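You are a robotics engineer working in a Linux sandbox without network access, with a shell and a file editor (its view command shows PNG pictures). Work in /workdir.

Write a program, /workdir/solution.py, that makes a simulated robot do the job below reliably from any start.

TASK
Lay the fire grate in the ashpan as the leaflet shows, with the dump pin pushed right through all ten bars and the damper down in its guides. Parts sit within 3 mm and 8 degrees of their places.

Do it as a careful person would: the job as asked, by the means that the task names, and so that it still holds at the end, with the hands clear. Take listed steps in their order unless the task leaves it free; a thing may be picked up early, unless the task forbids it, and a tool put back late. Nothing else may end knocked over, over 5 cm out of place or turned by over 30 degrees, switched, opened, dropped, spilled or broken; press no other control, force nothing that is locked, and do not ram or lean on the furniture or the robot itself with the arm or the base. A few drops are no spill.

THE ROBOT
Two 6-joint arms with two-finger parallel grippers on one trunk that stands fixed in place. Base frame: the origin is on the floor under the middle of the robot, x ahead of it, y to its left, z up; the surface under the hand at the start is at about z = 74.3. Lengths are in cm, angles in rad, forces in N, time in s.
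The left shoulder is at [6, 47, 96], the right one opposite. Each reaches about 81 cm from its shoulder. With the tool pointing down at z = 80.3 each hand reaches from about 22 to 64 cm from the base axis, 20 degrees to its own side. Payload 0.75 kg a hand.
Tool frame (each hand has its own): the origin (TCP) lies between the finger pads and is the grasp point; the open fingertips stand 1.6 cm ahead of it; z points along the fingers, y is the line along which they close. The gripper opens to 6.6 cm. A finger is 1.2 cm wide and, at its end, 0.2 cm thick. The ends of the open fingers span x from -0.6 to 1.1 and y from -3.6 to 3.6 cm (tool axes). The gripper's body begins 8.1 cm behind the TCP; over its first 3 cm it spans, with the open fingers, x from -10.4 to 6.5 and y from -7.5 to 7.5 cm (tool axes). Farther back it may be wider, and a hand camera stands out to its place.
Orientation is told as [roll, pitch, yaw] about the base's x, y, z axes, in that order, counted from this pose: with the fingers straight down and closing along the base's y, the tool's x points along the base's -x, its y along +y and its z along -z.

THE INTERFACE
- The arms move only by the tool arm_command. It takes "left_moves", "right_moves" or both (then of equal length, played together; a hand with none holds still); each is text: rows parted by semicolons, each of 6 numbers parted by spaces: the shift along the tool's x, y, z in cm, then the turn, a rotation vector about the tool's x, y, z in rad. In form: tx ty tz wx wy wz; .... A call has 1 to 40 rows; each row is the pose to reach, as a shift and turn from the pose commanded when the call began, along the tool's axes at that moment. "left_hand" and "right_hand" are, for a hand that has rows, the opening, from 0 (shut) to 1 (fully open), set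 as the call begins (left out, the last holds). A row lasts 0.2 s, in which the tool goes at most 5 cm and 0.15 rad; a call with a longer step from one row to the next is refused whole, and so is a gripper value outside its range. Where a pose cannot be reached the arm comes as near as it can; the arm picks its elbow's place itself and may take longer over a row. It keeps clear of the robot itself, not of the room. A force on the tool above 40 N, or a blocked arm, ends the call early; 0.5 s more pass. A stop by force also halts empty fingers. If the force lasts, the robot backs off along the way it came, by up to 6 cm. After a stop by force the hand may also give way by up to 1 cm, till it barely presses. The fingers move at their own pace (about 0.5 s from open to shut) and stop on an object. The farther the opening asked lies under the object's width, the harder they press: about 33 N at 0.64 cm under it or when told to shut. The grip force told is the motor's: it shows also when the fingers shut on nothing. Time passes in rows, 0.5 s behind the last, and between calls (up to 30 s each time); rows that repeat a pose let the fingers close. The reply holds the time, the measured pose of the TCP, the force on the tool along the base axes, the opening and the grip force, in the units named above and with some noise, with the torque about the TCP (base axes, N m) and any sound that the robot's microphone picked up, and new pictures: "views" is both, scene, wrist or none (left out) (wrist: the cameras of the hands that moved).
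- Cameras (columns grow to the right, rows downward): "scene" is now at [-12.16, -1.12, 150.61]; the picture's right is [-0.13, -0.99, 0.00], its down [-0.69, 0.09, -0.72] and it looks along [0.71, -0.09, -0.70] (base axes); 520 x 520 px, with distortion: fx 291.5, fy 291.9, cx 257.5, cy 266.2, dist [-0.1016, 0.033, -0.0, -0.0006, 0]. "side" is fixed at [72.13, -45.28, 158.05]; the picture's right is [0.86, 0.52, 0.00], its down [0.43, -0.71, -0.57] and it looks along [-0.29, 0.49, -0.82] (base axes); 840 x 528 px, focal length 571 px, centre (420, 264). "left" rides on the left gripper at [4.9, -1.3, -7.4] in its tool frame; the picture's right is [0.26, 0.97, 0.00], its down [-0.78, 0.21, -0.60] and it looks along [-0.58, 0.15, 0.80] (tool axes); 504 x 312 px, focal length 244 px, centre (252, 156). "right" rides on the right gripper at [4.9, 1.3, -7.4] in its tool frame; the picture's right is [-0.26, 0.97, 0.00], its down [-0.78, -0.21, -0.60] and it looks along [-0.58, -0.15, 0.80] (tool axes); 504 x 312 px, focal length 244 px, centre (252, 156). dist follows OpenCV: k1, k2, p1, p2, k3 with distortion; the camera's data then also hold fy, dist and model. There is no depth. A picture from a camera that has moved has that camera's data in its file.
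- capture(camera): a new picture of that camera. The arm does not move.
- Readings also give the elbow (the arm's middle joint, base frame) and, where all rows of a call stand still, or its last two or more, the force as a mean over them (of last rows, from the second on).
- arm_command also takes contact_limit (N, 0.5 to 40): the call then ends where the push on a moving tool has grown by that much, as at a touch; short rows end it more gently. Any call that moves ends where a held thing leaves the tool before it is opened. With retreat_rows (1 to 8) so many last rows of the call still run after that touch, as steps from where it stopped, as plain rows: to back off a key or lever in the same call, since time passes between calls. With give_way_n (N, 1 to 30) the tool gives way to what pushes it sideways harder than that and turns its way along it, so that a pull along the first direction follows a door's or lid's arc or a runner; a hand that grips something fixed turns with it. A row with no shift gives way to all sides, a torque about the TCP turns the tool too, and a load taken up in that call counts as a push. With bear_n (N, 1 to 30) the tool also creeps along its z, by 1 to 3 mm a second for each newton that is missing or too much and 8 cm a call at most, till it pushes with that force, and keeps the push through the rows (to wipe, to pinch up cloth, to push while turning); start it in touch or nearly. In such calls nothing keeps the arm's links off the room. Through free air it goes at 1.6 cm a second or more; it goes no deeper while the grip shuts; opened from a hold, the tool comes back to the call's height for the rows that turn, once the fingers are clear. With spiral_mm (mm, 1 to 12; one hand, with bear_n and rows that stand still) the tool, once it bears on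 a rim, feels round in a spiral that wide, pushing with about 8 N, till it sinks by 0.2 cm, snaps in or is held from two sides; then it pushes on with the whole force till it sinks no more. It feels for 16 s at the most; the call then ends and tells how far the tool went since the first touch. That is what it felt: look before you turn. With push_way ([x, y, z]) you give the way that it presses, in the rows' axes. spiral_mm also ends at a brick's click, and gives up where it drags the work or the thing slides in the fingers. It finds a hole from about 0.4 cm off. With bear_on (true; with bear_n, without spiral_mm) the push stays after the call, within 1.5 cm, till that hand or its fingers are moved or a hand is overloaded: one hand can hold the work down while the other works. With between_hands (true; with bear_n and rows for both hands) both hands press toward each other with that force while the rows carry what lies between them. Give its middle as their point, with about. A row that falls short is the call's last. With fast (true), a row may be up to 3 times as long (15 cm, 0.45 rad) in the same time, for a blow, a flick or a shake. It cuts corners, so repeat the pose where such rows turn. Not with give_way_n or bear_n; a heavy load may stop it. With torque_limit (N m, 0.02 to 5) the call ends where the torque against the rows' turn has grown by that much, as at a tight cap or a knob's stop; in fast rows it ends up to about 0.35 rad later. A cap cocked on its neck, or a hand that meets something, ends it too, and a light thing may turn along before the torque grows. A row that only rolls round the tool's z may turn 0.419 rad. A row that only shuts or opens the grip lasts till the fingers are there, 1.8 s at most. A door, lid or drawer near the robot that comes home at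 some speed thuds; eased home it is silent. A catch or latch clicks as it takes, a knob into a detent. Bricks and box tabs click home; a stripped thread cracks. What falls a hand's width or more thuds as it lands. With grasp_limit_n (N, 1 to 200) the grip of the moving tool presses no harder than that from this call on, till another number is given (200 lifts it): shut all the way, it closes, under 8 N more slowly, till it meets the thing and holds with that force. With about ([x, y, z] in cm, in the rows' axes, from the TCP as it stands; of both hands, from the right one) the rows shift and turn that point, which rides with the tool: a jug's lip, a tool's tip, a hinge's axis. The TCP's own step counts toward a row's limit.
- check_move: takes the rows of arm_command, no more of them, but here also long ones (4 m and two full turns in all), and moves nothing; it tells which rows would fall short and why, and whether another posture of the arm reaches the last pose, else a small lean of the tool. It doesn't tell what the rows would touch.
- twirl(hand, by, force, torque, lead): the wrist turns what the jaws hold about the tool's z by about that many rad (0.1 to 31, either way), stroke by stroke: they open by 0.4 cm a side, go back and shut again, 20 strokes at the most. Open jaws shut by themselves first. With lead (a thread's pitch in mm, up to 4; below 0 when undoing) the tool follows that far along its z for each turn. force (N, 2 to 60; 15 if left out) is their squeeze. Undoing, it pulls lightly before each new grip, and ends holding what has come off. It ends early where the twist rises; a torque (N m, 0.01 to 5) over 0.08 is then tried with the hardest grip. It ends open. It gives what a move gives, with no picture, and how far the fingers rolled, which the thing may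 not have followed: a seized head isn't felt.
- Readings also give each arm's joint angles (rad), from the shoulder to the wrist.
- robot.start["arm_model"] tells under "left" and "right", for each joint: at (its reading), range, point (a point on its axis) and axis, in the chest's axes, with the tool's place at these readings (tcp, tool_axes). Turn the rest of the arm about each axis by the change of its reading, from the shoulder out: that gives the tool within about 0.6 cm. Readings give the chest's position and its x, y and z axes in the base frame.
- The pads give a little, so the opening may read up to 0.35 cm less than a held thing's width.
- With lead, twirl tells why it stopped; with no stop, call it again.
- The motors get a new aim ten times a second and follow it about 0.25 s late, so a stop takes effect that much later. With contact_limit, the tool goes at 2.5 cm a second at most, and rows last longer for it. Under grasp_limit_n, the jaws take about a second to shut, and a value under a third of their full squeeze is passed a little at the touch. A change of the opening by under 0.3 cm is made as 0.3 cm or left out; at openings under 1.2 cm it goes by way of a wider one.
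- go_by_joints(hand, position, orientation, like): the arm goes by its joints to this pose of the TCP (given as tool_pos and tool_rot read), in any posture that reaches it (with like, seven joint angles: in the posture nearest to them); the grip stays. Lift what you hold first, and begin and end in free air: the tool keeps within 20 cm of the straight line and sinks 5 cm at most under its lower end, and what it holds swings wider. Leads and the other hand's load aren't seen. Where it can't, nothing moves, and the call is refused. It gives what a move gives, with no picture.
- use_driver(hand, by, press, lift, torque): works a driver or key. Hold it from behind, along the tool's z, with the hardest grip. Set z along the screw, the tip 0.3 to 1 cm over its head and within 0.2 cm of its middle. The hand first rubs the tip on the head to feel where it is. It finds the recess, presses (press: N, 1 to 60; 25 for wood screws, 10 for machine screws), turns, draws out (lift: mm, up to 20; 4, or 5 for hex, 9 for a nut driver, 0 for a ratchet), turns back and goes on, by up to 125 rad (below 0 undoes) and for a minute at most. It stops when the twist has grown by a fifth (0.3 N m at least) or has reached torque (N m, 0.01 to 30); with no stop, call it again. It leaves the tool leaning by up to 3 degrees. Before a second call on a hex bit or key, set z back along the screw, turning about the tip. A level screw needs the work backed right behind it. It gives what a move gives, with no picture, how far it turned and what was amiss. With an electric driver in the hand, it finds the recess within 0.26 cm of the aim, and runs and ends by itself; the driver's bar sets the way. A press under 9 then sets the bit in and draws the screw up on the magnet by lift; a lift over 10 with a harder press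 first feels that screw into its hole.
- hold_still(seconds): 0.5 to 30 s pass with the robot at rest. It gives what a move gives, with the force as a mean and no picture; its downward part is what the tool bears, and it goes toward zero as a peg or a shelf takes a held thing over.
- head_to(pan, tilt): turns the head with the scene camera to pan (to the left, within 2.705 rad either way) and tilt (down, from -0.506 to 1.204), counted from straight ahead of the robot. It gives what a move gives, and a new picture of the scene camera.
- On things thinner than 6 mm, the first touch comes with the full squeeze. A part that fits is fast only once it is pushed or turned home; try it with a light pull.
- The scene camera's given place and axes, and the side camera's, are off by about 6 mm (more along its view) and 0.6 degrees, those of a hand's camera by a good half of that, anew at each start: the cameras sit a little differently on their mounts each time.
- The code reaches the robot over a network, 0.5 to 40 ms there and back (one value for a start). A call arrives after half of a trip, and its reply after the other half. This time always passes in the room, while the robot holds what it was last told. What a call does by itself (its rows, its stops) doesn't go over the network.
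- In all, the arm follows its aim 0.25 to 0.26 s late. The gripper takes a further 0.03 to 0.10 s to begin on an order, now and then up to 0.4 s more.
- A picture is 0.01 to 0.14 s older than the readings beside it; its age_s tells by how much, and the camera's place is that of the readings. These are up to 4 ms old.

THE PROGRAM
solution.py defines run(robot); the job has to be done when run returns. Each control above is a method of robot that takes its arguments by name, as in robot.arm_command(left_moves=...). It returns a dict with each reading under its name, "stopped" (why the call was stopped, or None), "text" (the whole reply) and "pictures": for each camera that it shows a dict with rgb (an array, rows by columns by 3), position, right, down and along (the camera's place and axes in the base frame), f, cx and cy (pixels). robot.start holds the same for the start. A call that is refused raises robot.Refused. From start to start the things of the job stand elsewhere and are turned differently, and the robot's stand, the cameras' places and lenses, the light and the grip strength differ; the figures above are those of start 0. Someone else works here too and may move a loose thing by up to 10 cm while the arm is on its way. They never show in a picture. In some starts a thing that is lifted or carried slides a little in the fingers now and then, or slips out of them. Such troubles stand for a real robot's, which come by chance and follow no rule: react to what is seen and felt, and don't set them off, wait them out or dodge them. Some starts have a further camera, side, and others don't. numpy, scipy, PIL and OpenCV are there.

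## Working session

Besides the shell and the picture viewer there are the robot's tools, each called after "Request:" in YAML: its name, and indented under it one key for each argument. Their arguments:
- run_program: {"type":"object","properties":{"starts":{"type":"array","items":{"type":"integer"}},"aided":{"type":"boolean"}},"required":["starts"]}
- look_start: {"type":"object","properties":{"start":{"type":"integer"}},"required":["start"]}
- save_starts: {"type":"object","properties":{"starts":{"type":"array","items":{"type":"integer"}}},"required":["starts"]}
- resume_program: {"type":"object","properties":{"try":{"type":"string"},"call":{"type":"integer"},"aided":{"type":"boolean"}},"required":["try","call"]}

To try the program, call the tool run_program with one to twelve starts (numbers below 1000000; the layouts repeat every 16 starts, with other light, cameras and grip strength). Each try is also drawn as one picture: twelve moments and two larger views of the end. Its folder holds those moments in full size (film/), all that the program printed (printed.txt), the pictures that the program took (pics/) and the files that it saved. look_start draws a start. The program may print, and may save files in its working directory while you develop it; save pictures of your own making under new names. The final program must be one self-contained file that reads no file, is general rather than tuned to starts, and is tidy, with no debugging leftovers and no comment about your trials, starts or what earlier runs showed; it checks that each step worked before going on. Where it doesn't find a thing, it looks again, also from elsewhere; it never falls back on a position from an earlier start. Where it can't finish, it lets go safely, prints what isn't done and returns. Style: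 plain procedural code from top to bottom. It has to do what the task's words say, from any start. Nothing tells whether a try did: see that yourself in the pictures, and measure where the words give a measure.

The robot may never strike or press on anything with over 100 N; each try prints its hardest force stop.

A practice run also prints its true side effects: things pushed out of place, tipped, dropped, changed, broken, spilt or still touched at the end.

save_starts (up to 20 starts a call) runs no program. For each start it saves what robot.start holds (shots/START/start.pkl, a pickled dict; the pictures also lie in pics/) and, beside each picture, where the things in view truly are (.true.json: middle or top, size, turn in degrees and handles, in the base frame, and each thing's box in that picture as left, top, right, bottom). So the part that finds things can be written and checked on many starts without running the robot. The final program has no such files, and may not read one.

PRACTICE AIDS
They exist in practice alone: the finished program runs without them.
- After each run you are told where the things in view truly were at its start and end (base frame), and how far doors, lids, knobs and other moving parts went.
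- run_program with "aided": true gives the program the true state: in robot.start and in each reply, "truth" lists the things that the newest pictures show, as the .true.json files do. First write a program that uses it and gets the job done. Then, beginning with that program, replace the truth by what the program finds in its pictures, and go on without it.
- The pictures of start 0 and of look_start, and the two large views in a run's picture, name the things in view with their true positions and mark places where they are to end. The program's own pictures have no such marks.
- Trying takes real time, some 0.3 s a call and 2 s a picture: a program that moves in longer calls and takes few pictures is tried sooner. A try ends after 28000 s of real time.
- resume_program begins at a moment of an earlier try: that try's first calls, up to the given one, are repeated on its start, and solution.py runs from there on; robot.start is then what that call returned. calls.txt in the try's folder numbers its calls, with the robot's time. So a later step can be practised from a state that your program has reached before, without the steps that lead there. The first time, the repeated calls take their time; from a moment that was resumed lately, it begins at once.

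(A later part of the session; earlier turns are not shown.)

```bash
cd /workdir && cat src/c_arms.py
```

```text
# ---------------------------------------------------------------- the arms

FULL_OPENING = 6.6
UPPER_ARM, UPPER_ARM_BEND = np.hypot(30, 6), np.arctan2(6, 30)
FOREARM_LENGTH, HAND_LENGTH = 30.0, 20.0
JOINTS = [0, 1, 3, 4, 5, 6]  # the readings that belong to real joints
FINGERS_DOWN = np.diag([-1.0, 1, -1])

# An arm's errors in the filter: joint offsets, the shoulder's place, the camera's place on the
# wrist, and a small rest that fades as the arm moves on.
BEND, SHOULDER, LENS, REST = (slice(k, k + 6) for k in (0, 6, 12, 18))
REST_SPREAD = spread(0.06, 0.0025)
SCATTER = np.array([0.8, 1.5, 2, 2, 2, 2]) * 1e-3  # how far a joint misses a small step


def forward(arm, joints):
    """The read tool pose in the shoulder's frame, each joint's twist, and the forearm's pose."""
    ways = [arm.side * Z, Y, Y, arm.side * Z, Y, arm.side * Z]
    links = [(0, 0, 0), (6, 0, 30), (0, 0, FOREARM_LENGTH), (0, 0, 0), (0, 0, 0),
             (0, 0, HAND_LENGTH)]
    frame, frames, columns = np.eye(4), [], []
    for angle, way, link in zip(joints, ways, links):
        axis = frame[:3, :3] @ way
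        columns.append(np.r_[np.cross(frame[:3, 3], axis), axis])
        frame = frame @ turned(way * angle) @ pose(link)
        frames.append(frame)
    return frame, np.array(columns).T, frames[2]


def backward(arm, tool):
    """The joint angles for a tool pose in the shoulder's frame, the arm stretched if too far."""
    wrist = tool[:3, 3] - tool[:3, 2] * HAND_LENGTH
    heading = np.arctan2(wrist[1], wrist[0])
    elbow = np.arccos(np.clip((wrist @ wrist - UPPER_ARM ** 2 - FOREARM_LENGTH ** 2)
                              / (2 * UPPER_ARM * FOREARM_LENGTH), -1, 1))
    lean = np.arctan2(np.hypot(*wrist[:2]), wrist[2]) - np.arctan2(
        FOREARM_LENGTH * np.sin(elbow), UPPER_ARM + FOREARM_LENGTH * np.cos(elbow))
    left = (turn(Z * heading) @ turn(Y * (lean + elbow))).T @ tool[:3, :3]
    return np.array([arm.side * heading, lean - UPPER_ARM_BEND, elbow + UPPER_ARM_BEND,
                     arm.side * np.arctan2(left[1, 2], left[0, 2]),
                     np.arccos(np.clip(left[2, 2], -1, 1)),
                     arm.side * np.arctan2(left[2, 1], -left[2, 0])])


def wrist_frames(arm, joints):
    """The arm's shoulder and the frame that carries its camera, as they truly stand."""
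    shoulder = nudged(arm.shoulder, arm.errors[SHOULDER])
    carrier = shoulder @ forward(arm, joints + arm.errors[BEND])[0]
    return shoulder, nudged(carrier, arm.errors[REST])


def camera_pose(arm, joints):
    return wrist_frames(arm, joints)[1] @ nudged(arm.mount, arm.errors[LENS])


def tool_pose(arm, joints=None):
    return camera_pose(arm, arm.joints if joints is None else joints) @ inverse(arm.mount)


def joints_for(arm, tool):
    """The readings at which the tool truly stands at this pose."""
    carrier = tool @ arm.mount @ inverse(nudged(arm.mount, arm.errors[LENS]))
    shoulder = nudged(arm.shoulder, arm.errors[SHOULDER])
    return backward(arm, inverse(shoulder) @ nudged(carrier, -arm.errors[REST])) - arm.errors[BEND]


def error_twists(arm, joints):
    """How each of the arm's errors moves its hand."""
    shoulder, carrier = wrist_frames(arm, joints)
    by_joint = twists(shoulder[:3, 3], shoulder[:3, :3]) @ forward(arm, joints + arm.errors[BEND])[1]
    return np.hstack([by_joint, twists(shoulder[:3, 3]),
                      twists(apply(carrier, arm.mount[:3, 3]), carrier[:3, :3]),
                      twists(carrier[:3, 3])])


def strain(arm, tool):
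    """0 for a comfortable pose, growing toward the arm's limits, inf beyond them."""
    joints = joints_for(arm, tool)
    stretch = np.minimum(joints, joints + arm.errors[BEND])[2] - UPPER_ARM_BEND
    room = np.minimum(joints - arm.limits[:, 0], arm.limits[:, 1] - joints).min()
    if stretch < 0.3 or room < 0.12 or joints[4] < 0.2 or abs(joints[3]) > 2.6:
        return np.inf
    return max(0, 0.65 - stretch) * 4 + max(0, 0.45 - joints[4]) * 3 + max(0, 0.3 - room) * 3


def friction_band(arm):
    """How far each joint's command can change before the joint turns round."""
    reach = np.hypot(*forward(arm, arm.joints)[0][:2, 3])
    return np.array([4, 0.7 * reach, 14, 6, 8, 7]) * 1e-3


def take_readings(job, reply):
    for arm in job.arms:
        axes = Rotation.from_euler("xyz", reply[arm.name + "_tool_rot"]).as_matrix() @ FINGERS_DOWN
        arm.joints = backward(arm, pose(reply[arm.name + "_tool_pos"] - arm.root, axes))
        arm.opening = reply[arm.name + "_opening"]


def reset_command(job, arm):
    """Rows count from the commanded pose, so command one that is known. Needs free air."""
    arm.trail = np.array([-2, -4, -10, -7, -9, -1]) * 1e-3 - friction_band(arm) * (0, 1, 0, 0, 0, 0)
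    arm.command = arm.joints + arm.trail + friction_band(arm) / 2
    aim = forward(arm, arm.command)[0]
    angles = Rotation.from_matrix(aim[:3, :3] @ FINGERS_DOWN).as_euler("xyz")
    take_readings(job, job.robot.go_by_joints(
        hand=arm.name, position=(aim[:3, 3] + arm.root).tolist(), orientation=angles.tolist(),
        like=np.insert(arm.command, 2, 0).tolist()))
    arm.adrift = False


def send(job, arm, commands, opening=None):
    """Play commanded joint angles as rows. Gives why the call was cut short, or None."""
    origin, rows = inverse(forward(arm, arm.command)[0]), []
    for last, command in zip([arm.command] + commands, commands):
        count = rows_for(0.8 * between(forward(arm, last)[0], forward(arm, command)[0]), 3.0)
        rows += [between(np.eye(4), origin @ forward(arm, joints)[0])
                 for joints in np.linspace(last, command, count + 1)[1:]]
    order = {arm.name + "_moves": "; ".join(" ".join(f"{v:.5f}" for v in row) for row in rows)}
    if opening is not None:
        order[arm.name + "_hand"] = float(np.clip(opening / FULL_OPENING, 0, 1))
    before = tool_pose(arm)
    reply = job.robot.arm_command(**order)
    take_readings(job, reply)
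    fade_rest(job, arm, between(before, tool_pose(arm)))
    stop = reply["stopped"] or next((key for key in reply if "out of reach" in key), None)
    if stop:
        arm.command, arm.adrift = arm.joints + arm.trail + friction_band(arm) / 2, True
    else:
        arm.command = commands[-1]
    return stop


def follow(job, arm, path, opening=None):
    """Bring the readings along a path of joint angles, one a row. False if the arm was stopped.

    Friction holds a joint back, so its command has to lead it: by arm.trail while its angle
    falls, and by the friction band more while it grows. Every move measures that anew. In a
    stretched arm friction alone can read as the force limit, so there the move goes on.
    """
    stops = 0
    while len(path):
        start, band = arm.joints, friction_band(arm)
        lead, last, way = arm.command - start, start, np.zeros(6)
        commands = []
        for joints in path[:20]:
            going = np.abs(joints - last) > SCATTER * 0.7
            way = np.where(going, np.sign(joints - last), way)
            last = np.where(going, joints, last)
            commands.append(last + np.where(way == 0, lead, arm.trail + band * (way > 0)))
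        stop = send(job, arm, commands + commands[-1:] * 2, opening)
        if stop:
            stops += 1
            if "force" not in stop or arm.joints[2] > 1.4 or stops > 3:
                return False
            path = path[np.linalg.norm(path[:20] - arm.joints, axis=1).argmin():]
            continue
        lead, band = arm.command - arm.joints, friction_band(arm)
        went = (arm.joints - start) * np.sign(last - start) > 3e-3
        slid = np.where(went & (way != 0), lead - band * (way > 0), arm.trail)
        arm.trail, path = np.clip(slid, lead - band, lead), path[20:]
    return True


def rows_for(step, pace):
    """How many rows a nudge takes, at about pace cm a row."""
    return int(np.ceil(max(np.linalg.norm(step[:3]) / pace, np.linalg.norm(step[3:]) / 0.1, 1)))


def glide(job, arm, goal, pace=0.5, opening=None):
    """Move the tool straight to the goal."""
    start = tool_pose(arm)
    step = between(start, goal)
    count = rows_for(step, pace)
    path = [joints_for(arm, nudged(start, step * (k + 1) / count)) for k in range(count)]
    return follow(job, arm, path, opening)


def miss(arm, goal, point=TIP):
    """The nudge, about a point of the tool's frame, that the tool still lacks."""
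    return between(tool_pose(arm) @ pose(point), goal @ pose(point))


def settle(job, arm, goal, frame, tolerance, tries=6):
    """Creep until a frame that rides on the tool stands at the goal, within tolerances along the
    goal's axes. Each step uses only the joints that will gain more than they scatter."""
    scale = np.kron(np.eye(2), goal[:3, :3].T) / np.array(tolerance)[:, None]
    for left in range(tries, -1, -1):
        here = tool_pose(arm) @ frame
        lack = scale @ between(here, goal)
        if np.abs(lack).max() < 1 or not left:
            break
        effect = scale @ twists(-here[:3, 3]) @ error_twists(arm, arm.joints)[:, BEND]
        ahead = arm.command - arm.joints - arm.trail
        best = np.inf, None
        for used in list(product((0, 1), repeat=6))[1:]:
            some = effect * used
            step = np.linalg.solve(some.T @ some + 400 * np.eye(6), some.T @ lack)
            slack = np.where(step > 0, friction_band(arm) - ahead, ahead).clip(0)
            scatter = SCATTER + slack * (0.2, 0.08, 0.25, 0.25, 0.3, 0.25)
            left_over = np.sum((lack - some @ step) ** 2) + np.sum((some * scatter) ** 2)
            best = min(best, (left_over, step), key=lambda pair: pair[0])
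        count = int(np.ceil(np.abs(best[1]).max() / 0.03))
        if not follow(job, arm, [arm.joints + best[1] * (k + 1) / count for k in range(count)]):
            return False
    return np.abs(lack).max() < 1.5


def set_opening(job, arm, opening):
    for _ in range(3):
        if not send(job, arm, [arm.command] * 4, opening):
            break
```

```bash
cd /workdir && cat src/d_vision.py
```

```text
# ---------------------------------------------------------------- seeing


def slopes_of(rgb):
    """A picture's colour slopes along its columns and rows, at three blurs."""
    rgb, slopes = rgb.astype(np.float32), {}
    for blur in (0.7, 1.5, 3.0):
        smooth = cv2.GaussianBlur(rgb, (0, 0), blur)
        light = cv2.GaussianBlur(rgb.mean(2), (0, 0), blur + 2)[..., None] + 15
        gain = np.float32(np.hypot(blur, 1) * 2.5 / 8) / light
        slopes[blur] = cv2.Sobel(smooth, -1, 1, 0) * gain, cv2.Sobel(smooth, -1, 0, 1) * gain
    return slopes


def view_of(picture):
    axes = np.array([picture["right"], picture["down"], picture["along"]]).T
    return Record(rgb=picture["rgb"], slopes=slopes_of(picture["rgb"]), focal=picture["f"],
                  centre=np.array([picture["cx"], picture["cy"]]) - 0.5,
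                  size=np.array(picture["rgb"].shape[1::-1]),
                  told=pose(picture["position"], Rotation.from_matrix(axes).as_matrix()))


def project(view, points):
    return view.centre + view.focal * points[..., :2] / np.maximum(points[..., 2:], 1e-3)


def rays_through(view, pixels):
    return np.c_[(pixels - view.centre) / view.focal, np.ones(len(pixels))]


def cast(view, bodies, pixels):
    """What the pixels show of bodies (shape, pose in the camera): depth, body, stuff, normal."""
    rays = rays_through(view, pixels)
    depth, normal = np.full(len(rays), 1e3), np.zeros((len(rays), 3))
    owner, stuff = np.full(len(rays), -1), np.full(len(rays), STUFF["unknown"])
    for number, (shape, place) in enumerate(bodies):
        corners = apply(place, shape.corners)
        low, high = project(view, corners).min(1), project(view, corners).max(1)
        cut = corners[..., 2].min(1) < 0.3
        low[cut], high[cut] = -1e4, 1e4
        shown = np.nonzero((corners[..., 2].max(1) > 0.3) & (high > -9).all(1)
                           & (low < view.size + 9).all(1))[0]
        u, v = pixels[:, :1], pixels[:, 1:]
        ray, which = np.nonzero((u > low[shown, 0]) & (u < high[shown, 0])
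                                & (v > low[shown, 1]) & (v < high[shown, 1]))
        which = shown[which]
        normals = shape.planes[..., :3] @ place[:3, :3].T
        offsets = shape.planes[..., 3] - normals @ place[:3, 3]
        facing = np.einsum("ijk,ik->ij", normals[which], rays[ray])
        far = -offsets[which] / np.where(np.abs(facing) < 1e-9, 1e-9, facing)
        entries = np.where(facing < 0, far, -1e9)
        entry = entries.max(1)
        hit = np.nonzero((entry < np.where(facing < 0, 1e9, far).min(1)) & (entry > 0.3)
                         & (entry < depth[ray]))[0]
        hit = hit[np.argsort(-entry[hit])]
        depth[ray[hit]], owner[ray[hit]] = entry[hit], number
        stuff[ray[hit]] = shape.stuff[which[hit]]
        normal[ray[hit]] = normals[which[hit], entries[hit].argmax(1)]
    return depth, owner, stuff, normal


def edge_points(view, shape, place, spacing):
    """Points (camera frame) on the edges that face the camera, and their normals in the picture."""
    a, b = apply(place, shape.edges[:, 0]), apply(place, shape.edges[:, 1])
    faces = np.einsum("ijk,ik->ij", shape.edges[:, 2:] @ place[:3, :3].T, a)
    keep = (faces.min(1) < 0) & (np.maximum(a[:, 2], b[:, 2]) > 2)
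    a, b = a[keep], b[keep]
    for near, far in ((a, b), (b, a)):
        cut = near[:, 2] < 2
        near[cut] += (far - near)[cut] * ((2 - near[cut, 2]) / (far - near)[cut, 2])[:, None]
    run = project(view, b) - project(view, a)
    length = np.linalg.norm(run, axis=1)
    counts = np.where(length > 3, np.clip(np.round(length / spacing), 1, 600), 0).astype(int)
    edge = np.repeat(np.arange(len(a)), counts)
    share = (np.arange(len(edge)) - np.repeat(np.cumsum(counts) - counts, counts) + 0.5) / counts[edge]
    share = share * a[edge, 2] / (share * a[edge, 2] + (1 - share) * b[edge, 2])
    points = a[edge] + (b - a)[edge] * share[:, None]
    inside = ((project(view, points) > 2) & (project(view, points) < view.size - 3)).all(1)
    return points[inside], unit(run)[edge[inside]] @ np.array([[0, 1], [-1, 0]])


def outline(view, camera, bodies, wanted, spacing=5.0):
    """Samples of the wanted bodies' visible edges, with the contrast that each should show.
    It is left open (0) between faces of like brightness, and at grazing faces, which mirror."""
    bodies = [(shape, inverse(camera) @ place) for shape, place in bodies]
    found = [edge_points(view, *bodies[number], spacing) for number in wanted]
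    owner = np.repeat(wanted, [len(points) for points, _ in found])
    points, across = (np.vstack(part) for part in zip(*found))
    pixels = project(view, points)
    probes = np.vstack([pixels + across * step for step in (-0.05, 0.05, -1.2, 1.2, -3.5, 3.5)])
    depth, _, stuff, normal = (a.reshape(6, len(pixels), *a.shape[1:])
                               for a in cast(view, bodies, probes))
    lit = np.clip(normal @ camera[2, :3], 0, 1)[..., None] ** 1.5
    colour = PALETTE[stuff, 0] * lit + PALETTE[stuff, 1] * (1 - lit)
    close, contrast = (2 * (colour[k + 1] - colour[k])
                       / (colour[k + 1] + colour[k]).mean(1, keepdims=True) for k in (0, 2))
    step = np.abs(depth[0] - depth[1]) > 0.3
    crease = ~step & (stuff[0] == stuff[1])
    hidden = (depth[:2].min(0) < points[:, 2] - 0.08) | (
        (stuff == STUFF["robot"]) & (depth < points[:, 2] + 1)).any(0)
    plain = ((np.abs((normal[2:4] * unit(points)).sum(2)) > 0.2)
             & (stuff[2:4] != STUFF["unknown"])).all(0)
    sure = ((contrast * close).sum(1) > 0.03) & plain & (
        (np.abs(contrast.mean(1)) > np.where(crease, 0.3, 0.54)) | (np.ptp(contrast, axis=1) > 0.6))
    alone = (np.abs(colour[:2] - colour[2:4]).max((0, 2)) < 10) & (
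        step | (np.linalg.norm(close, axis=1) > 0.2))
    keep = ~hidden & (sure | alone)
    return Record(owner=owner[keep], points=points[keep], pixels=pixels[keep], across=across[keep],
                  contrast=(unit(contrast) * sure[:, None])[keep])


def pixel_motion(view, camera, points):
    """How the points' pixels move with a twist of the points in the kit's frame."""
    x, y, z = points.T
    by_shift = view.focal * np.array([[1 / z, 0 * z, -x / z ** 2], [0 * z, 1 / z, -y / z ** 2]])
    by_shift = by_shift.transpose(2, 0, 1) @ camera[:3, :3].T
    return np.concatenate([by_shift, np.cross(apply(camera, points)[:, None], by_shift)], 2)


def edge_motion(view, camera, marks):
    """How far each sample moves across its edge with a twist."""
    return np.einsum("ij,ijk->ik", marks.across, pixel_motion(view, camera, marks.points))


def rise_at(view, blur, pixels, across, contrast, method=cv2.INTER_LINEAR):
    """How well the picture shows each sample's edge, at each of its trial pixels."""
    du, dv = (cv2.remap(image, pixels.astype(np.float32), None, method) for image in view.slopes[blur])
    slope = du * np.float32(across[:, None, :1]) + dv * np.float32(across[:, None, 1:])
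    rise, either = (slope @ np.float32(contrast[..., None]))[..., 0], ~contrast.any(1)
    rise[either] = 0.8 * np.sqrt(np.einsum("ijk,ijk->ij", slope[either], slope[either])) - 0.08
    return rise


def find_edges(view, marks, reach):
    """For each sample the offset of the best edge of its contrast, and that edge's weight."""
    steps = np.arange(-reach - 1, reach + 1.01, 0.5)
    rise = rise_at(view, 0.7, marks.pixels[:, None] + marks.across[:, None] * steps[:, None],
                   marks.across, marks.contrast, cv2.INTER_CUBIC)
    before, here, after = rise[:, :-2], rise[:, 1:-1], rise[:, 2:]
    weight = np.where((here >= before) & (here > after) & (here > 0.08),
                      here / (np.abs(here) + 0.3), 0)
    best = np.arange(len(rise)), (weight * np.exp(-0.5 * (steps[1:-1] / reach) ** 2)).argmax(1)
    bow = np.minimum((before - 2 * here + after)[best], -1e-6)
    offset = steps[1:-1][best[1]] + 0.25 * (before - after)[best] / bow
    return np.where(weight[best] > 0, offset, 0), weight[best]


def best_twist(job, view, camera, marks, covariance):
    """Try many twists of the samples, narrowing in on the one that lays them on edges."""
    some = job.dice.permutation(len(marks.pixels))[:300]
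    root = np.linalg.cholesky(covariance + 1e-10 * np.eye(6))
    motion = pixel_motion(view, camera, marks.points[some]) @ root
    sway = np.einsum("ijk,ijl->kl", motion, motion) / len(some)
    rounds = [(3.0, 1500), (3.0, 700)] * int(np.trace(sway) > 30) + [(1.5, 600), (1.5, 400), (1.5, 300)]
    tries = job.dice.normal(size=(rounds[0][1], 6))
    tries[0] = 0
    for number, (blur, count) in enumerate(rounds):
        rise = rise_at(view, blur, marks.pixels[some, None] + tries @ motion.transpose(0, 2, 1),
                       marks.across[some], marks.contrast[some])
        score = (rise / (np.abs(rise) + 0.3)).mean(0) - 0.002 * (tries ** 2).sum(1)
        best = tries[np.argsort(-score)[:20]]
        step = blur * (1.2 if number < len(rounds) - 2 else 0.6)
        narrow = np.linalg.inv(np.linalg.cholesky(2 * sway / step ** 2 + 6 * np.eye(6)))
        parents = best[(job.dice.random(count) ** 2 * 20).astype(int)]
        tries = np.vstack([best, parents + job.dice.normal(size=(count, 6)) @ narrow])
    return root @ best[0]


def finger_outline(view, arm):
    bodies = finger_bodies(inverse(arm.mount), view.opening)
    points, across = map(np.vstack, zip(*(edge_points(view, *body, 4.0) for body in bodies)))
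    pixels = project(view, points)
    left, right = (cast(view, bodies, pixels + across * step)[1] for step in (-1.5, 1.5))
    keep = ((left < 0) != (right < 0)) & (apply(arm.mount, points)[:, 2] > -3)
    return Record(points=points[keep], pixels=pixels[keep],
                  across=(across * np.where(left < 0, -1, 1)[:, None])[keep],
                  contrast=unit(np.ones((keep.sum(), 3))))


def calibrate_mount(job, arm, views):
    """Find the camera's true place on the hand from the outlines of the open fingers."""
    told = arm.mount
    lightest = Record(**vars(views[0]))
    lightest.slopes = slopes_of(np.max([view.rgb for view in views], 0))
    for shift in (0.45, 0.25, 0.1):
        about = twists(arm.mount[:3, 3], arm.mount[:3, :3])
        twist = best_twist(job, lightest, arm.mount, finger_outline(lightest, arm),
                           about @ spread((shift, shift, 2 * shift), 0.002) @ about.T)
        arm.mount = nudged(arm.mount, -twists(-arm.mount[:3, 3]) @ twist)
    for reach in (8, 6, 3, 3):
        firmness = np.linalg.inv(spread(0.5, 0.006))
        pull = firmness @ between(arm.mount, told)
        for view in views:
            marks = finger_outline(view, arm)
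            offset, found = find_edges(view, marks, reach)
            effect = -edge_motion(view, arm.mount, marks) @ twists(arm.mount[:3, 3])
            weight = 0.05 * found / (1 + (3 * offset / reach) ** 2)
            firmness = firmness + effect.T @ (effect * weight[:, None])
            pull = pull + effect.T @ (weight * offset)
        arm.mount = nudged(arm.mount, np.linalg.solve(firmness, pull))
    offset, found = find_edges(lightest, finger_outline(lightest, arm), 3)
    return np.mean((found > 0) & (np.abs(offset) < 2))


# ---------------------------------------------------------------- keeping track

SEEN = 0.5  # the share of a part's edges that must show where they are expected
IN_HAND_DRIFT = spread((0.03, 0.008, 0.03), (0.003, 0.008, 0.003))


def carrier_pose(job, thing):
    """The pose of what the part is told relative to: a hand, the pan or the board."""
    if thing.on is None:
        return np.eye(4)
    return place_of(job, thing.on) if thing.on is job.pan else tool_pose(thing.on)


def place_of(job, thing):
    return carrier_pose(job, thing) @ nudged(thing.pose, thing.errors)


def set_place(job, thing, place, on, covariance):
    """Begin a part's estimate anew."""
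    thing.on, thing.lost = on, False
    thing.pose, thing.errors[:] = inverse(carrier_pose(job, thing)) @ place, 0
    job.covariance[thing.slot], job.covariance[:, thing.slot] = 0, 0
    loosen(job, thing, covariance)


def loosen(job, thing, covariance):
    """Add doubt along the carrier's axes. A held part turns about the fingertips."""
    about = twists(TIP - thing.pose[:3, 3]) if thing.on in job.arms else np.eye(6)
    job.covariance[thing.slot, thing.slot] += about @ covariance @ about.T


def fade_rest(job, arm, step):
    kept = 0.9 * np.exp(-np.linalg.norm(step * (1, 1, 1, 15, 15, 15)) / 10)
    slot = slice(arm.slot.start + REST.start, arm.slot.stop)
    job.errors[slot] *= kept
    job.covariance[slot] *= kept
    job.covariance[:, slot] *= kept
    job.covariance[slot, slot] += REST_SPREAD * (1 - kept ** 2)


def state_twists(job, item):
    """How each number in the filter moves an arm's hand or a part."""
    result = np.zeros((6, len(job.errors)))
    if item in job.arms:
        result[:, item.slot] = error_twists(item, item.joints)
        return result
    if item.on is not None:
        result = state_twists(job, item.on)
    result[:, item.slot] = twists(place_of(job, item)[:3, 3], carrier_pose(job, item)[:3, :3])
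    return result


def finger_bodies(tool, opening):
    return [(FINGERS[side], tool @ pose(Y * side * opening / 2)) for side in BOTH]


def hand_bodies(arm, tool, opening):
    return finger_bodies(tool, opening) + [(HANDS[arm.side], tool)]


def arm_bodies(arm, joints=None):
    joints = arm.joints if joints is None else joints
    forearm = wrist_frames(arm, joints)[0] @ forward(arm, joints + arm.errors[BEND])[2]
    return hand_bodies(arm, tool_pose(arm, joints), arm.opening) + [(FOREARM, forearm)]


def other(job, arm):
    return job.arms[arm is job.arms[0]]


def scene_bodies(job, arm, things):
    """The board, the given parts, and what else may hide them or lie behind them."""
    return ([(SHAPES["board"], np.eye(4))] + [(t.shape, place_of(job, t)) for t in things]
            + [(GROUND, np.eye(4))] + finger_bodies(tool_pose(arm), arm.opening)
            + arm_bodies(other(job, arm)))


def snap(job, arm):
    view = view_of(job.robot.capture(camera=arm.name)["pictures"][arm.name])
    view.arm, view.joints, view.opening, view.taken = arm, arm.joints, arm.opening, False
    return view


def pull_in(job, view, things, group, moves, covariance):
    """Shift the estimates so that the group's outlines (0: the board) lie on edges."""
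    camera = camera_pose(view.arm, view.arm.joints)
    marks = outline(view, camera, scene_bodies(job, view.arm, things), group, 4.0)
    if len(marks.pixels) >= 20:
        uncertain = moves @ covariance @ moves.T
        twist = best_twist(job, view, camera, marks, uncertain)
        job.errors += covariance @ moves.T @ np.linalg.solve(uncertain + 1e-10 * np.eye(6), twist)


def fit_edges(job, view, things, trusted, expected):
    """Refine all estimates on the trusted outlines. Gives the new covariance and what was seen."""
    arm, prior = view.arm, np.linalg.inv(job.covariance)
    firmness = prior
    for reach in (4, 3, 2):
        camera = camera_pose(arm, arm.joints)
        marks = outline(view, camera, scene_bodies(job, arm, things), range(len(things) + 1))
        if len(marks.pixels) == 0:
            return job.covariance, np.zeros(len(things) + 1), np.zeros(len(things) + 1)
        moves = np.array([np.zeros((6, len(job.errors)))] + [state_twists(job, t) for t in things])
        effect = np.einsum("ik,ikn->in", edge_motion(view, camera, marks),
                           (moves - state_twists(job, arm))[marks.owner])
        offset, found = find_edges(view, marks, reach)
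        step = np.zeros(len(job.errors))
        for _ in range(4):
            weight = 0.3 * found * trusted[marks.owner] / (1 + (3.5 * (offset - effect @ step) / reach) ** 2)
            firmness = prior + effect.T @ (effect * weight[:, None])
            step = np.linalg.solve(firmness, effect.T @ (weight * offset) + prior @ (expected - job.errors))
        job.errors += step
    met = (found > 0) & (np.abs(offset - effect @ step) < 1.3)
    view.marks, view.met = marks, met
    return (np.linalg.inv(firmness), np.bincount(marks.owner, minlength=len(things) + 1),
            np.bincount(marks.owner, met, minlength=len(things) + 1))


def absorb(job, view):
    """Update the filter from a hand camera's picture, and note how well each part showed."""
    arm, expected = view.arm, job.errors.copy()
    things = [t for t in job.things if not t.lost]
    for thing in job.things:
        thing.shown = thing.share = 0
        loosen(job, thing, IN_HAND_DRIFT if thing.on in job.arms else spread(0.008, 0.0008))
    sway = [np.trace(job.covariance[t.slot, t.slot] * (1, 1, 1, 36, 36, 36)) ** 0.5 for t in things]
    loose = [t for t, amount in zip(things, sway) if amount > 0.15 or t.on in job.arms]
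    firm = [0] + [k + 1 for k, t in enumerate(things) if t not in loose and t.on not in loose]
    pull_in(job, view, things, firm, -state_twists(job, arm), 2 * job.covariance)
    for thing in loose:
        own = np.zeros(len(job.errors))
        own[thing.slot] = 1
        group = [k + 1 for k, t in enumerate(things) if t is thing or t.on is thing]
        pull_in(job, view, things, group, state_twists(job, thing) * own,
                2 * job.covariance * np.outer(own, own))
    covariance, shown, met = fit_edges(job, view, things, np.ones(len(things) + 1), expected)
    trusted = met >= SEEN * shown
    if not trusted.all():
        covariance = fit_edges(job, view, things, trusted, expected)[0]
    for thing, count, good in zip(things, shown[1:], met[1:]):
        thing.shown, thing.share = count, good / max(count, 1)
    view.taken = met[trusted].sum() >= max(25, 0.35 * shown.sum())
    if view.taken:
        job.covariance = (covariance + covariance.T) / 2
    else:
        job.errors[:] = expected
    view.camera = camera_pose(arm, arm.joints)
    return view


def look(job, arm):
    return absorb(job, snap(job, arm))


def sighted(thing):
    return thing.shown >= 20 and thing.share >= SEEN


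def missed(thing):
    return thing.shown >= 20 and thing.share < SEEN
```

```bash
cd /workdir && cat src/e_setup.py src/f_clear.py
```

```text
# ---------------------------------------------------------------- setting up

# Where the board's holders would keep each kind of part. The cameras check every one.
HOLDERS = dict(pan=[pose()], bearer=[pose((12.5, y, 1.9)) for y in (-13.5, 13.5)],
               bar=[pose((0, y, 1.2)) for y in BAR_HOLDERS], pin=[pose((-12.6, 13.5, 1.7))],
               damper=[pose((-11.55, -15, 2.2), turn(-0.035 * Y))])
BOARD_TOP = 75.5


def new_job(robot):
    job = Record(robot=robot, arms=[], things=[], dice=np.random.default_rng(0),
                 errors=np.zeros(138), covariance=np.zeros((138, 138)))
    for number, (name, side) in enumerate((("right", 1), ("left", -1))):
        model, slot = robot.start["arm_model"][name], slice(24 * number, 24 * number + 24)
        root = np.array(robot.start["chest position"]) + model["point"][1]
        job.arms.append(Record(name=name, side=side, root=root, slot=slot, errors=job.errors[slot],
                               shoulder=pose(root - (46, 0, BOARD_TOP)),
                               limits=np.array(model["range"], float)[JOINTS], holds=None))
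        job.covariance[slot, slot] = block_diag(
            np.diag([0.012, 0.008, 0.008, 0.035, 0.025, 0.06]) ** 2, spread(0.5, 0.005),
            spread(0.15, 0.005), REST_SPREAD)
    take_readings(job, robot.start)
    for arm in job.arms:
        told = view_of(robot.start["pictures"][arm.name]).told
        arm.mount = inverse(pose(arm.root) @ forward(arm, arm.joints)[0]) @ told
    for kind, places in HOLDERS.items():
        for place in places:
            first = 48 + 6 * len(job.things)
            thing = Record(name=f"{kind} {len(job.things)}", kind=kind, shape=SHAPES[kind],
                           slot=slice(first, first + 6), errors=job.errors[first:first + 6],
                           seat=None, shown=0, share=0)
            job.things.append(thing)
            set_place(job, thing, place, None, spread(0.06, 0.006))
    job.pan = job.things[0]
    return job


def find_board(picture):
    """The board's pose in the base frame: where the most bare wood fills its outline."""
    xs, ys = np.arange(10, 100, 0.5), np.arange(-60, 60, 0.5)
    points = np.stack([*np.meshgrid(xs, ys, indexing="ij"), np.full((len(xs), len(ys)), BOARD_TOP)], 2)
    axes = np.array([picture["right"], picture["down"], picture["along"]])
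    lens = np.array([[picture["f"], 0, picture["cx"] - 0.5],
                     [0, picture.get("fy", picture["f"]), picture["cy"] - 0.5], [0, 0, 1]])
    pixels = cv2.projectPoints((points.reshape(-1, 3) - picture["position"]) @ axes.T, 0 * X, 0 * X,
                               lens, np.array(picture.get("dist", np.zeros(5)), float))[0]
    plan = cv2.remap(picture["rgb"], pixels.reshape(len(xs), len(ys), 2).astype(np.float32), None,
                     cv2.INTER_LINEAR).astype(np.float32) + 8
    red, green, blue = plan.transpose(2, 0, 1)
    wood = np.float32((red > 1.15 * blue) & (red < 2.2 * blue) & (green > 0.76 * red)
                      & (green < 1.02 * red) & (red > 70))
    best = (0, None)
    grid = np.stack(np.meshgrid(*[np.arange(-38, 38.1, 0.5)] * 2, indexing="ij"), 2)
    for yaw in np.arange(-0.6, 0.61, 0.02):
        outside = (np.abs(grid @ turn(Z * yaw)[:2, :2]) - (16, 27)).max(2)
        rim = np.float32(np.clip(-outside, -0.5, 0.5) * (np.abs(outside) < 3))
        score = cv2.filter2D(wood, -1, rim / rim.clip(0).sum(), borderType=cv2.BORDER_CONSTANT)
        row, column = np.unravel_index(score.argmax(), score.shape)
        if score.max() > best[0]:
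            best = score.max(), pose((xs[row], ys[column], BOARD_TOP), turn(Z * yaw))
    return best[1] if best[0] > 0.35 else None


def place_kit(job, board):
    """Tell the arms' places in the kit's frame. What is wrong in the board's pose moves both."""
    moves = np.zeros((len(job.errors), 6))
    for arm in job.arms:
        arm.shoulder = inverse(board) @ pose(arm.root)
        moves[arm.slot][SHOULDER] = twists(-arm.shoulder[:3, 3])
    job.covariance += moves @ np.diag([1.2, 1.0, 0.3, 0.002, 0.002, 0.015]) ** 2 @ moves.T
    job.board = board


# ---------------------------------------------------------------- keeping clear

CARRIED = spread((0.3, 0.01, 0.3), (0.005, 0.05, 0.005))  # how a part may slide between the pads


def distance_to(shape, points, reach):
    """The points' least distance from the shape (below 0 inside it), or reach if that is less."""
    margin = max(reach, 0)
    points = points[(np.abs(points - shape.middle) < shape.half + margin).all(1)]
    point, which = np.nonzero(((points[:, None] > shape.low - margin)
                               & (points[:, None] < shape.high + margin)).all(2))
    planes = shape.planes[which]
    beyond = np.einsum("ijk,ik->ij", planes[..., :3], points[point]) + planes[..., 3]
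    return beyond.max(1).min(initial=reach)


def gap(these, those, reach):
    """The least distance between two lists of bodies, or reach if that is less."""
    def bounds(bodies):
        return (np.array([apply(place, shape.middle) for shape, place in bodies]),
                np.array([np.abs(place[:3, :3]) @ shape.half for shape, place in bodies]))

    (here, this_half), (there, that_half) = bounds(these), bounds(those)
    apart = (np.abs(here[:, None] - there) - this_half[:, None] - that_half).max(2)
    for i, j in np.argwhere(apart < reach):
        (this, this_place), (that, that_place) = these[i], those[j]
        relative = inverse(that_place) @ this_place
        reach = distance_to(that, apply(relative, this.dots), reach)
        reach = distance_to(this, apply(inverse(relative), that.dots), reach)
    return reach


def obstacles(job, without=None):
    """Everything that stands still, but for one part."""
    return ([(shape, np.eye(4)) for shape in (SHAPES["board"], GROUND, SURROUNDINGS)]
            + [(STAND, inverse(job.board))]
            + [(t.shape, place_of(job, t)) for t in job.things
               if not t.lost and t is not without and t.on not in job.arms])


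def in_hand(thing):
    return nudged(thing.pose, thing.errors)


def load_of(job, arm):
    return next((thing for thing in job.things if thing.on is arm), None)


def laden_bodies(job, arm, joints):
    load = load_of(job, arm)
    return arm_bodies(arm, joints) + (
        [(load.shape, tool_pose(arm, joints) @ in_hand(load))] if load else [])


def joint_path(arm, stops):
    """Rows of at most about 2.5 cm and 0.1 rad through these joint angles."""
    path = []
    for start, end in zip(stops, stops[1:]):
        poses = [forward(arm, joints)[0] for joints in np.linspace(start, end, 7)]
        count = max(rows_for(6 * between(a, b), 2.5) for a, b in zip(poses, poses[1:]))
        path += list(np.linspace(start, end, count + 1)[1:])
    return path


def lifted(joints, angle):
    """The arm swung up at its shoulder, the hand's lean kept as far as the wrist allows."""
    return joints + angle * np.array([0, -1, 0, 0, np.cos(joints[3]) * (joints[4] < 1.7), 0])


def route(job, arm, end):
    """A clear path to these joint angles, over the top if need be, or None."""
    start, partner = arm.joints, other(job, arm)
    around = obstacles(job) + laden_bodies(job, partner, partner.joints)
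    rooms = [0.7 * max(gap(laden_bodies(job, arm, joints), around, 2), 0.1) - 0.25
             for joints in (start, end)]

    def clear(joints):
        need = min(margin, *(room + 4 * np.linalg.norm(joints - stop)
                             for room, stop in zip(rooms, (start, end))))
        return gap(laden_bodies(job, arm, joints), around, need) >= need

    swings = sorted(product((0, 0.04, 0.09, 0.16, 0.28), repeat=2), key=sum)
    ways = [[lifted(start, up), lifted(end, down)] for up, down in swings]
    ways += [[lifted(start, up), (start + end + bulge * parked(arm)) / (2 + bulge), lifted(end, up)]
             for bulge in (1, 3, 20) for up in (0, 0.09, 0.2)]
    for margin, stops in product((2.0, 1.0), ways):
        path = joint_path(arm, [start, *stops, end])
        if all(map(clear, path[2::3])) and all(map(clear, path)):
            return path
    return None


def parked(arm):
    return backward(arm, pose((21, 7 * arm.side, 6), FINGERS_DOWN))


def go_to(job, arm, end, opening=None):
    """Travel to these joint angles. False if there is no way or the arm was stopped."""
    partner = other(job, arm)
    arm.opening = opening or arm.opening
    path = route(job, arm, end)
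    crowded = gap(laden_bodies(job, arm, end), arm_bodies(partner), 2) < 2
    if (path is None or crowded) and not load_of(job, partner):
        follow(job, partner, route(job, partner, parked(partner)) or [])
        path = route(job, arm, end)
    arrived = path is not None and follow(job, arm, path, opening)
    if load_of(job, arm):
        loosen(job, load_of(job, arm), CARRIED)
    return arrived


def travel(job, arm, goal, opening=None):
    return go_to(job, arm, joints_for(arm, goal), opening)


def park(job, arm):
    return np.abs(arm.joints - parked(arm)).max() < 0.1 or go_to(job, arm, parked(arm))


def vantage(job, arm, target, wish, distance, around, room=2.5):
    """A clear pose from which the hand's camera sees the target, looking about along wish."""
    sight = unit(TIP + 0.5 * X - arm.mount[:3, 3])
    choices = []
    for yaw, pitch, roll in product(np.arange(-12, 12) * np.pi / 12, np.arange(-2, 5) * 0.25,
                                    (-0.5, -0.25, 0, 0.25, 0.5)):
        axes = turn(Z * yaw) @ turn(-Y * pitch) @ turn(X * roll) @ FINGERS_DOWN
        astray = np.linalg.norm(axes @ sight - unit(np.array(wish, float)))
        if astray < 0.9:
            tool = pose(target - axes @ (sight * distance + arm.mount[:3, 3]), axes)
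            cost = 3 * astray + 0.5 * abs(roll) + 0.2 * abs(yaw) + strain(arm, tool)
            choices.append((cost, len(choices), tool))
    for cost, _, tool in sorted(choices):
        if cost < np.inf and gap(hand_bodies(arm, tool, FULL_OPENING), around, room) >= room:
            return tool
    return None


def look_at(job, arm, target, wish, distance, around=(), room=2.5):
    """Bring the open hand's camera to see the target. Gives the picture, or None."""
    partner = other(job, arm)
    around = [*around, *obstacles(job), *laden_bodies(job, partner, partner.joints)]
    tool = vantage(job, arm, np.array(target, float), wish, distance, around, room)
    if tool is None or not travel(job, arm, tool, FULL_OPENING):
        return None
    return snap(job, arm)
```

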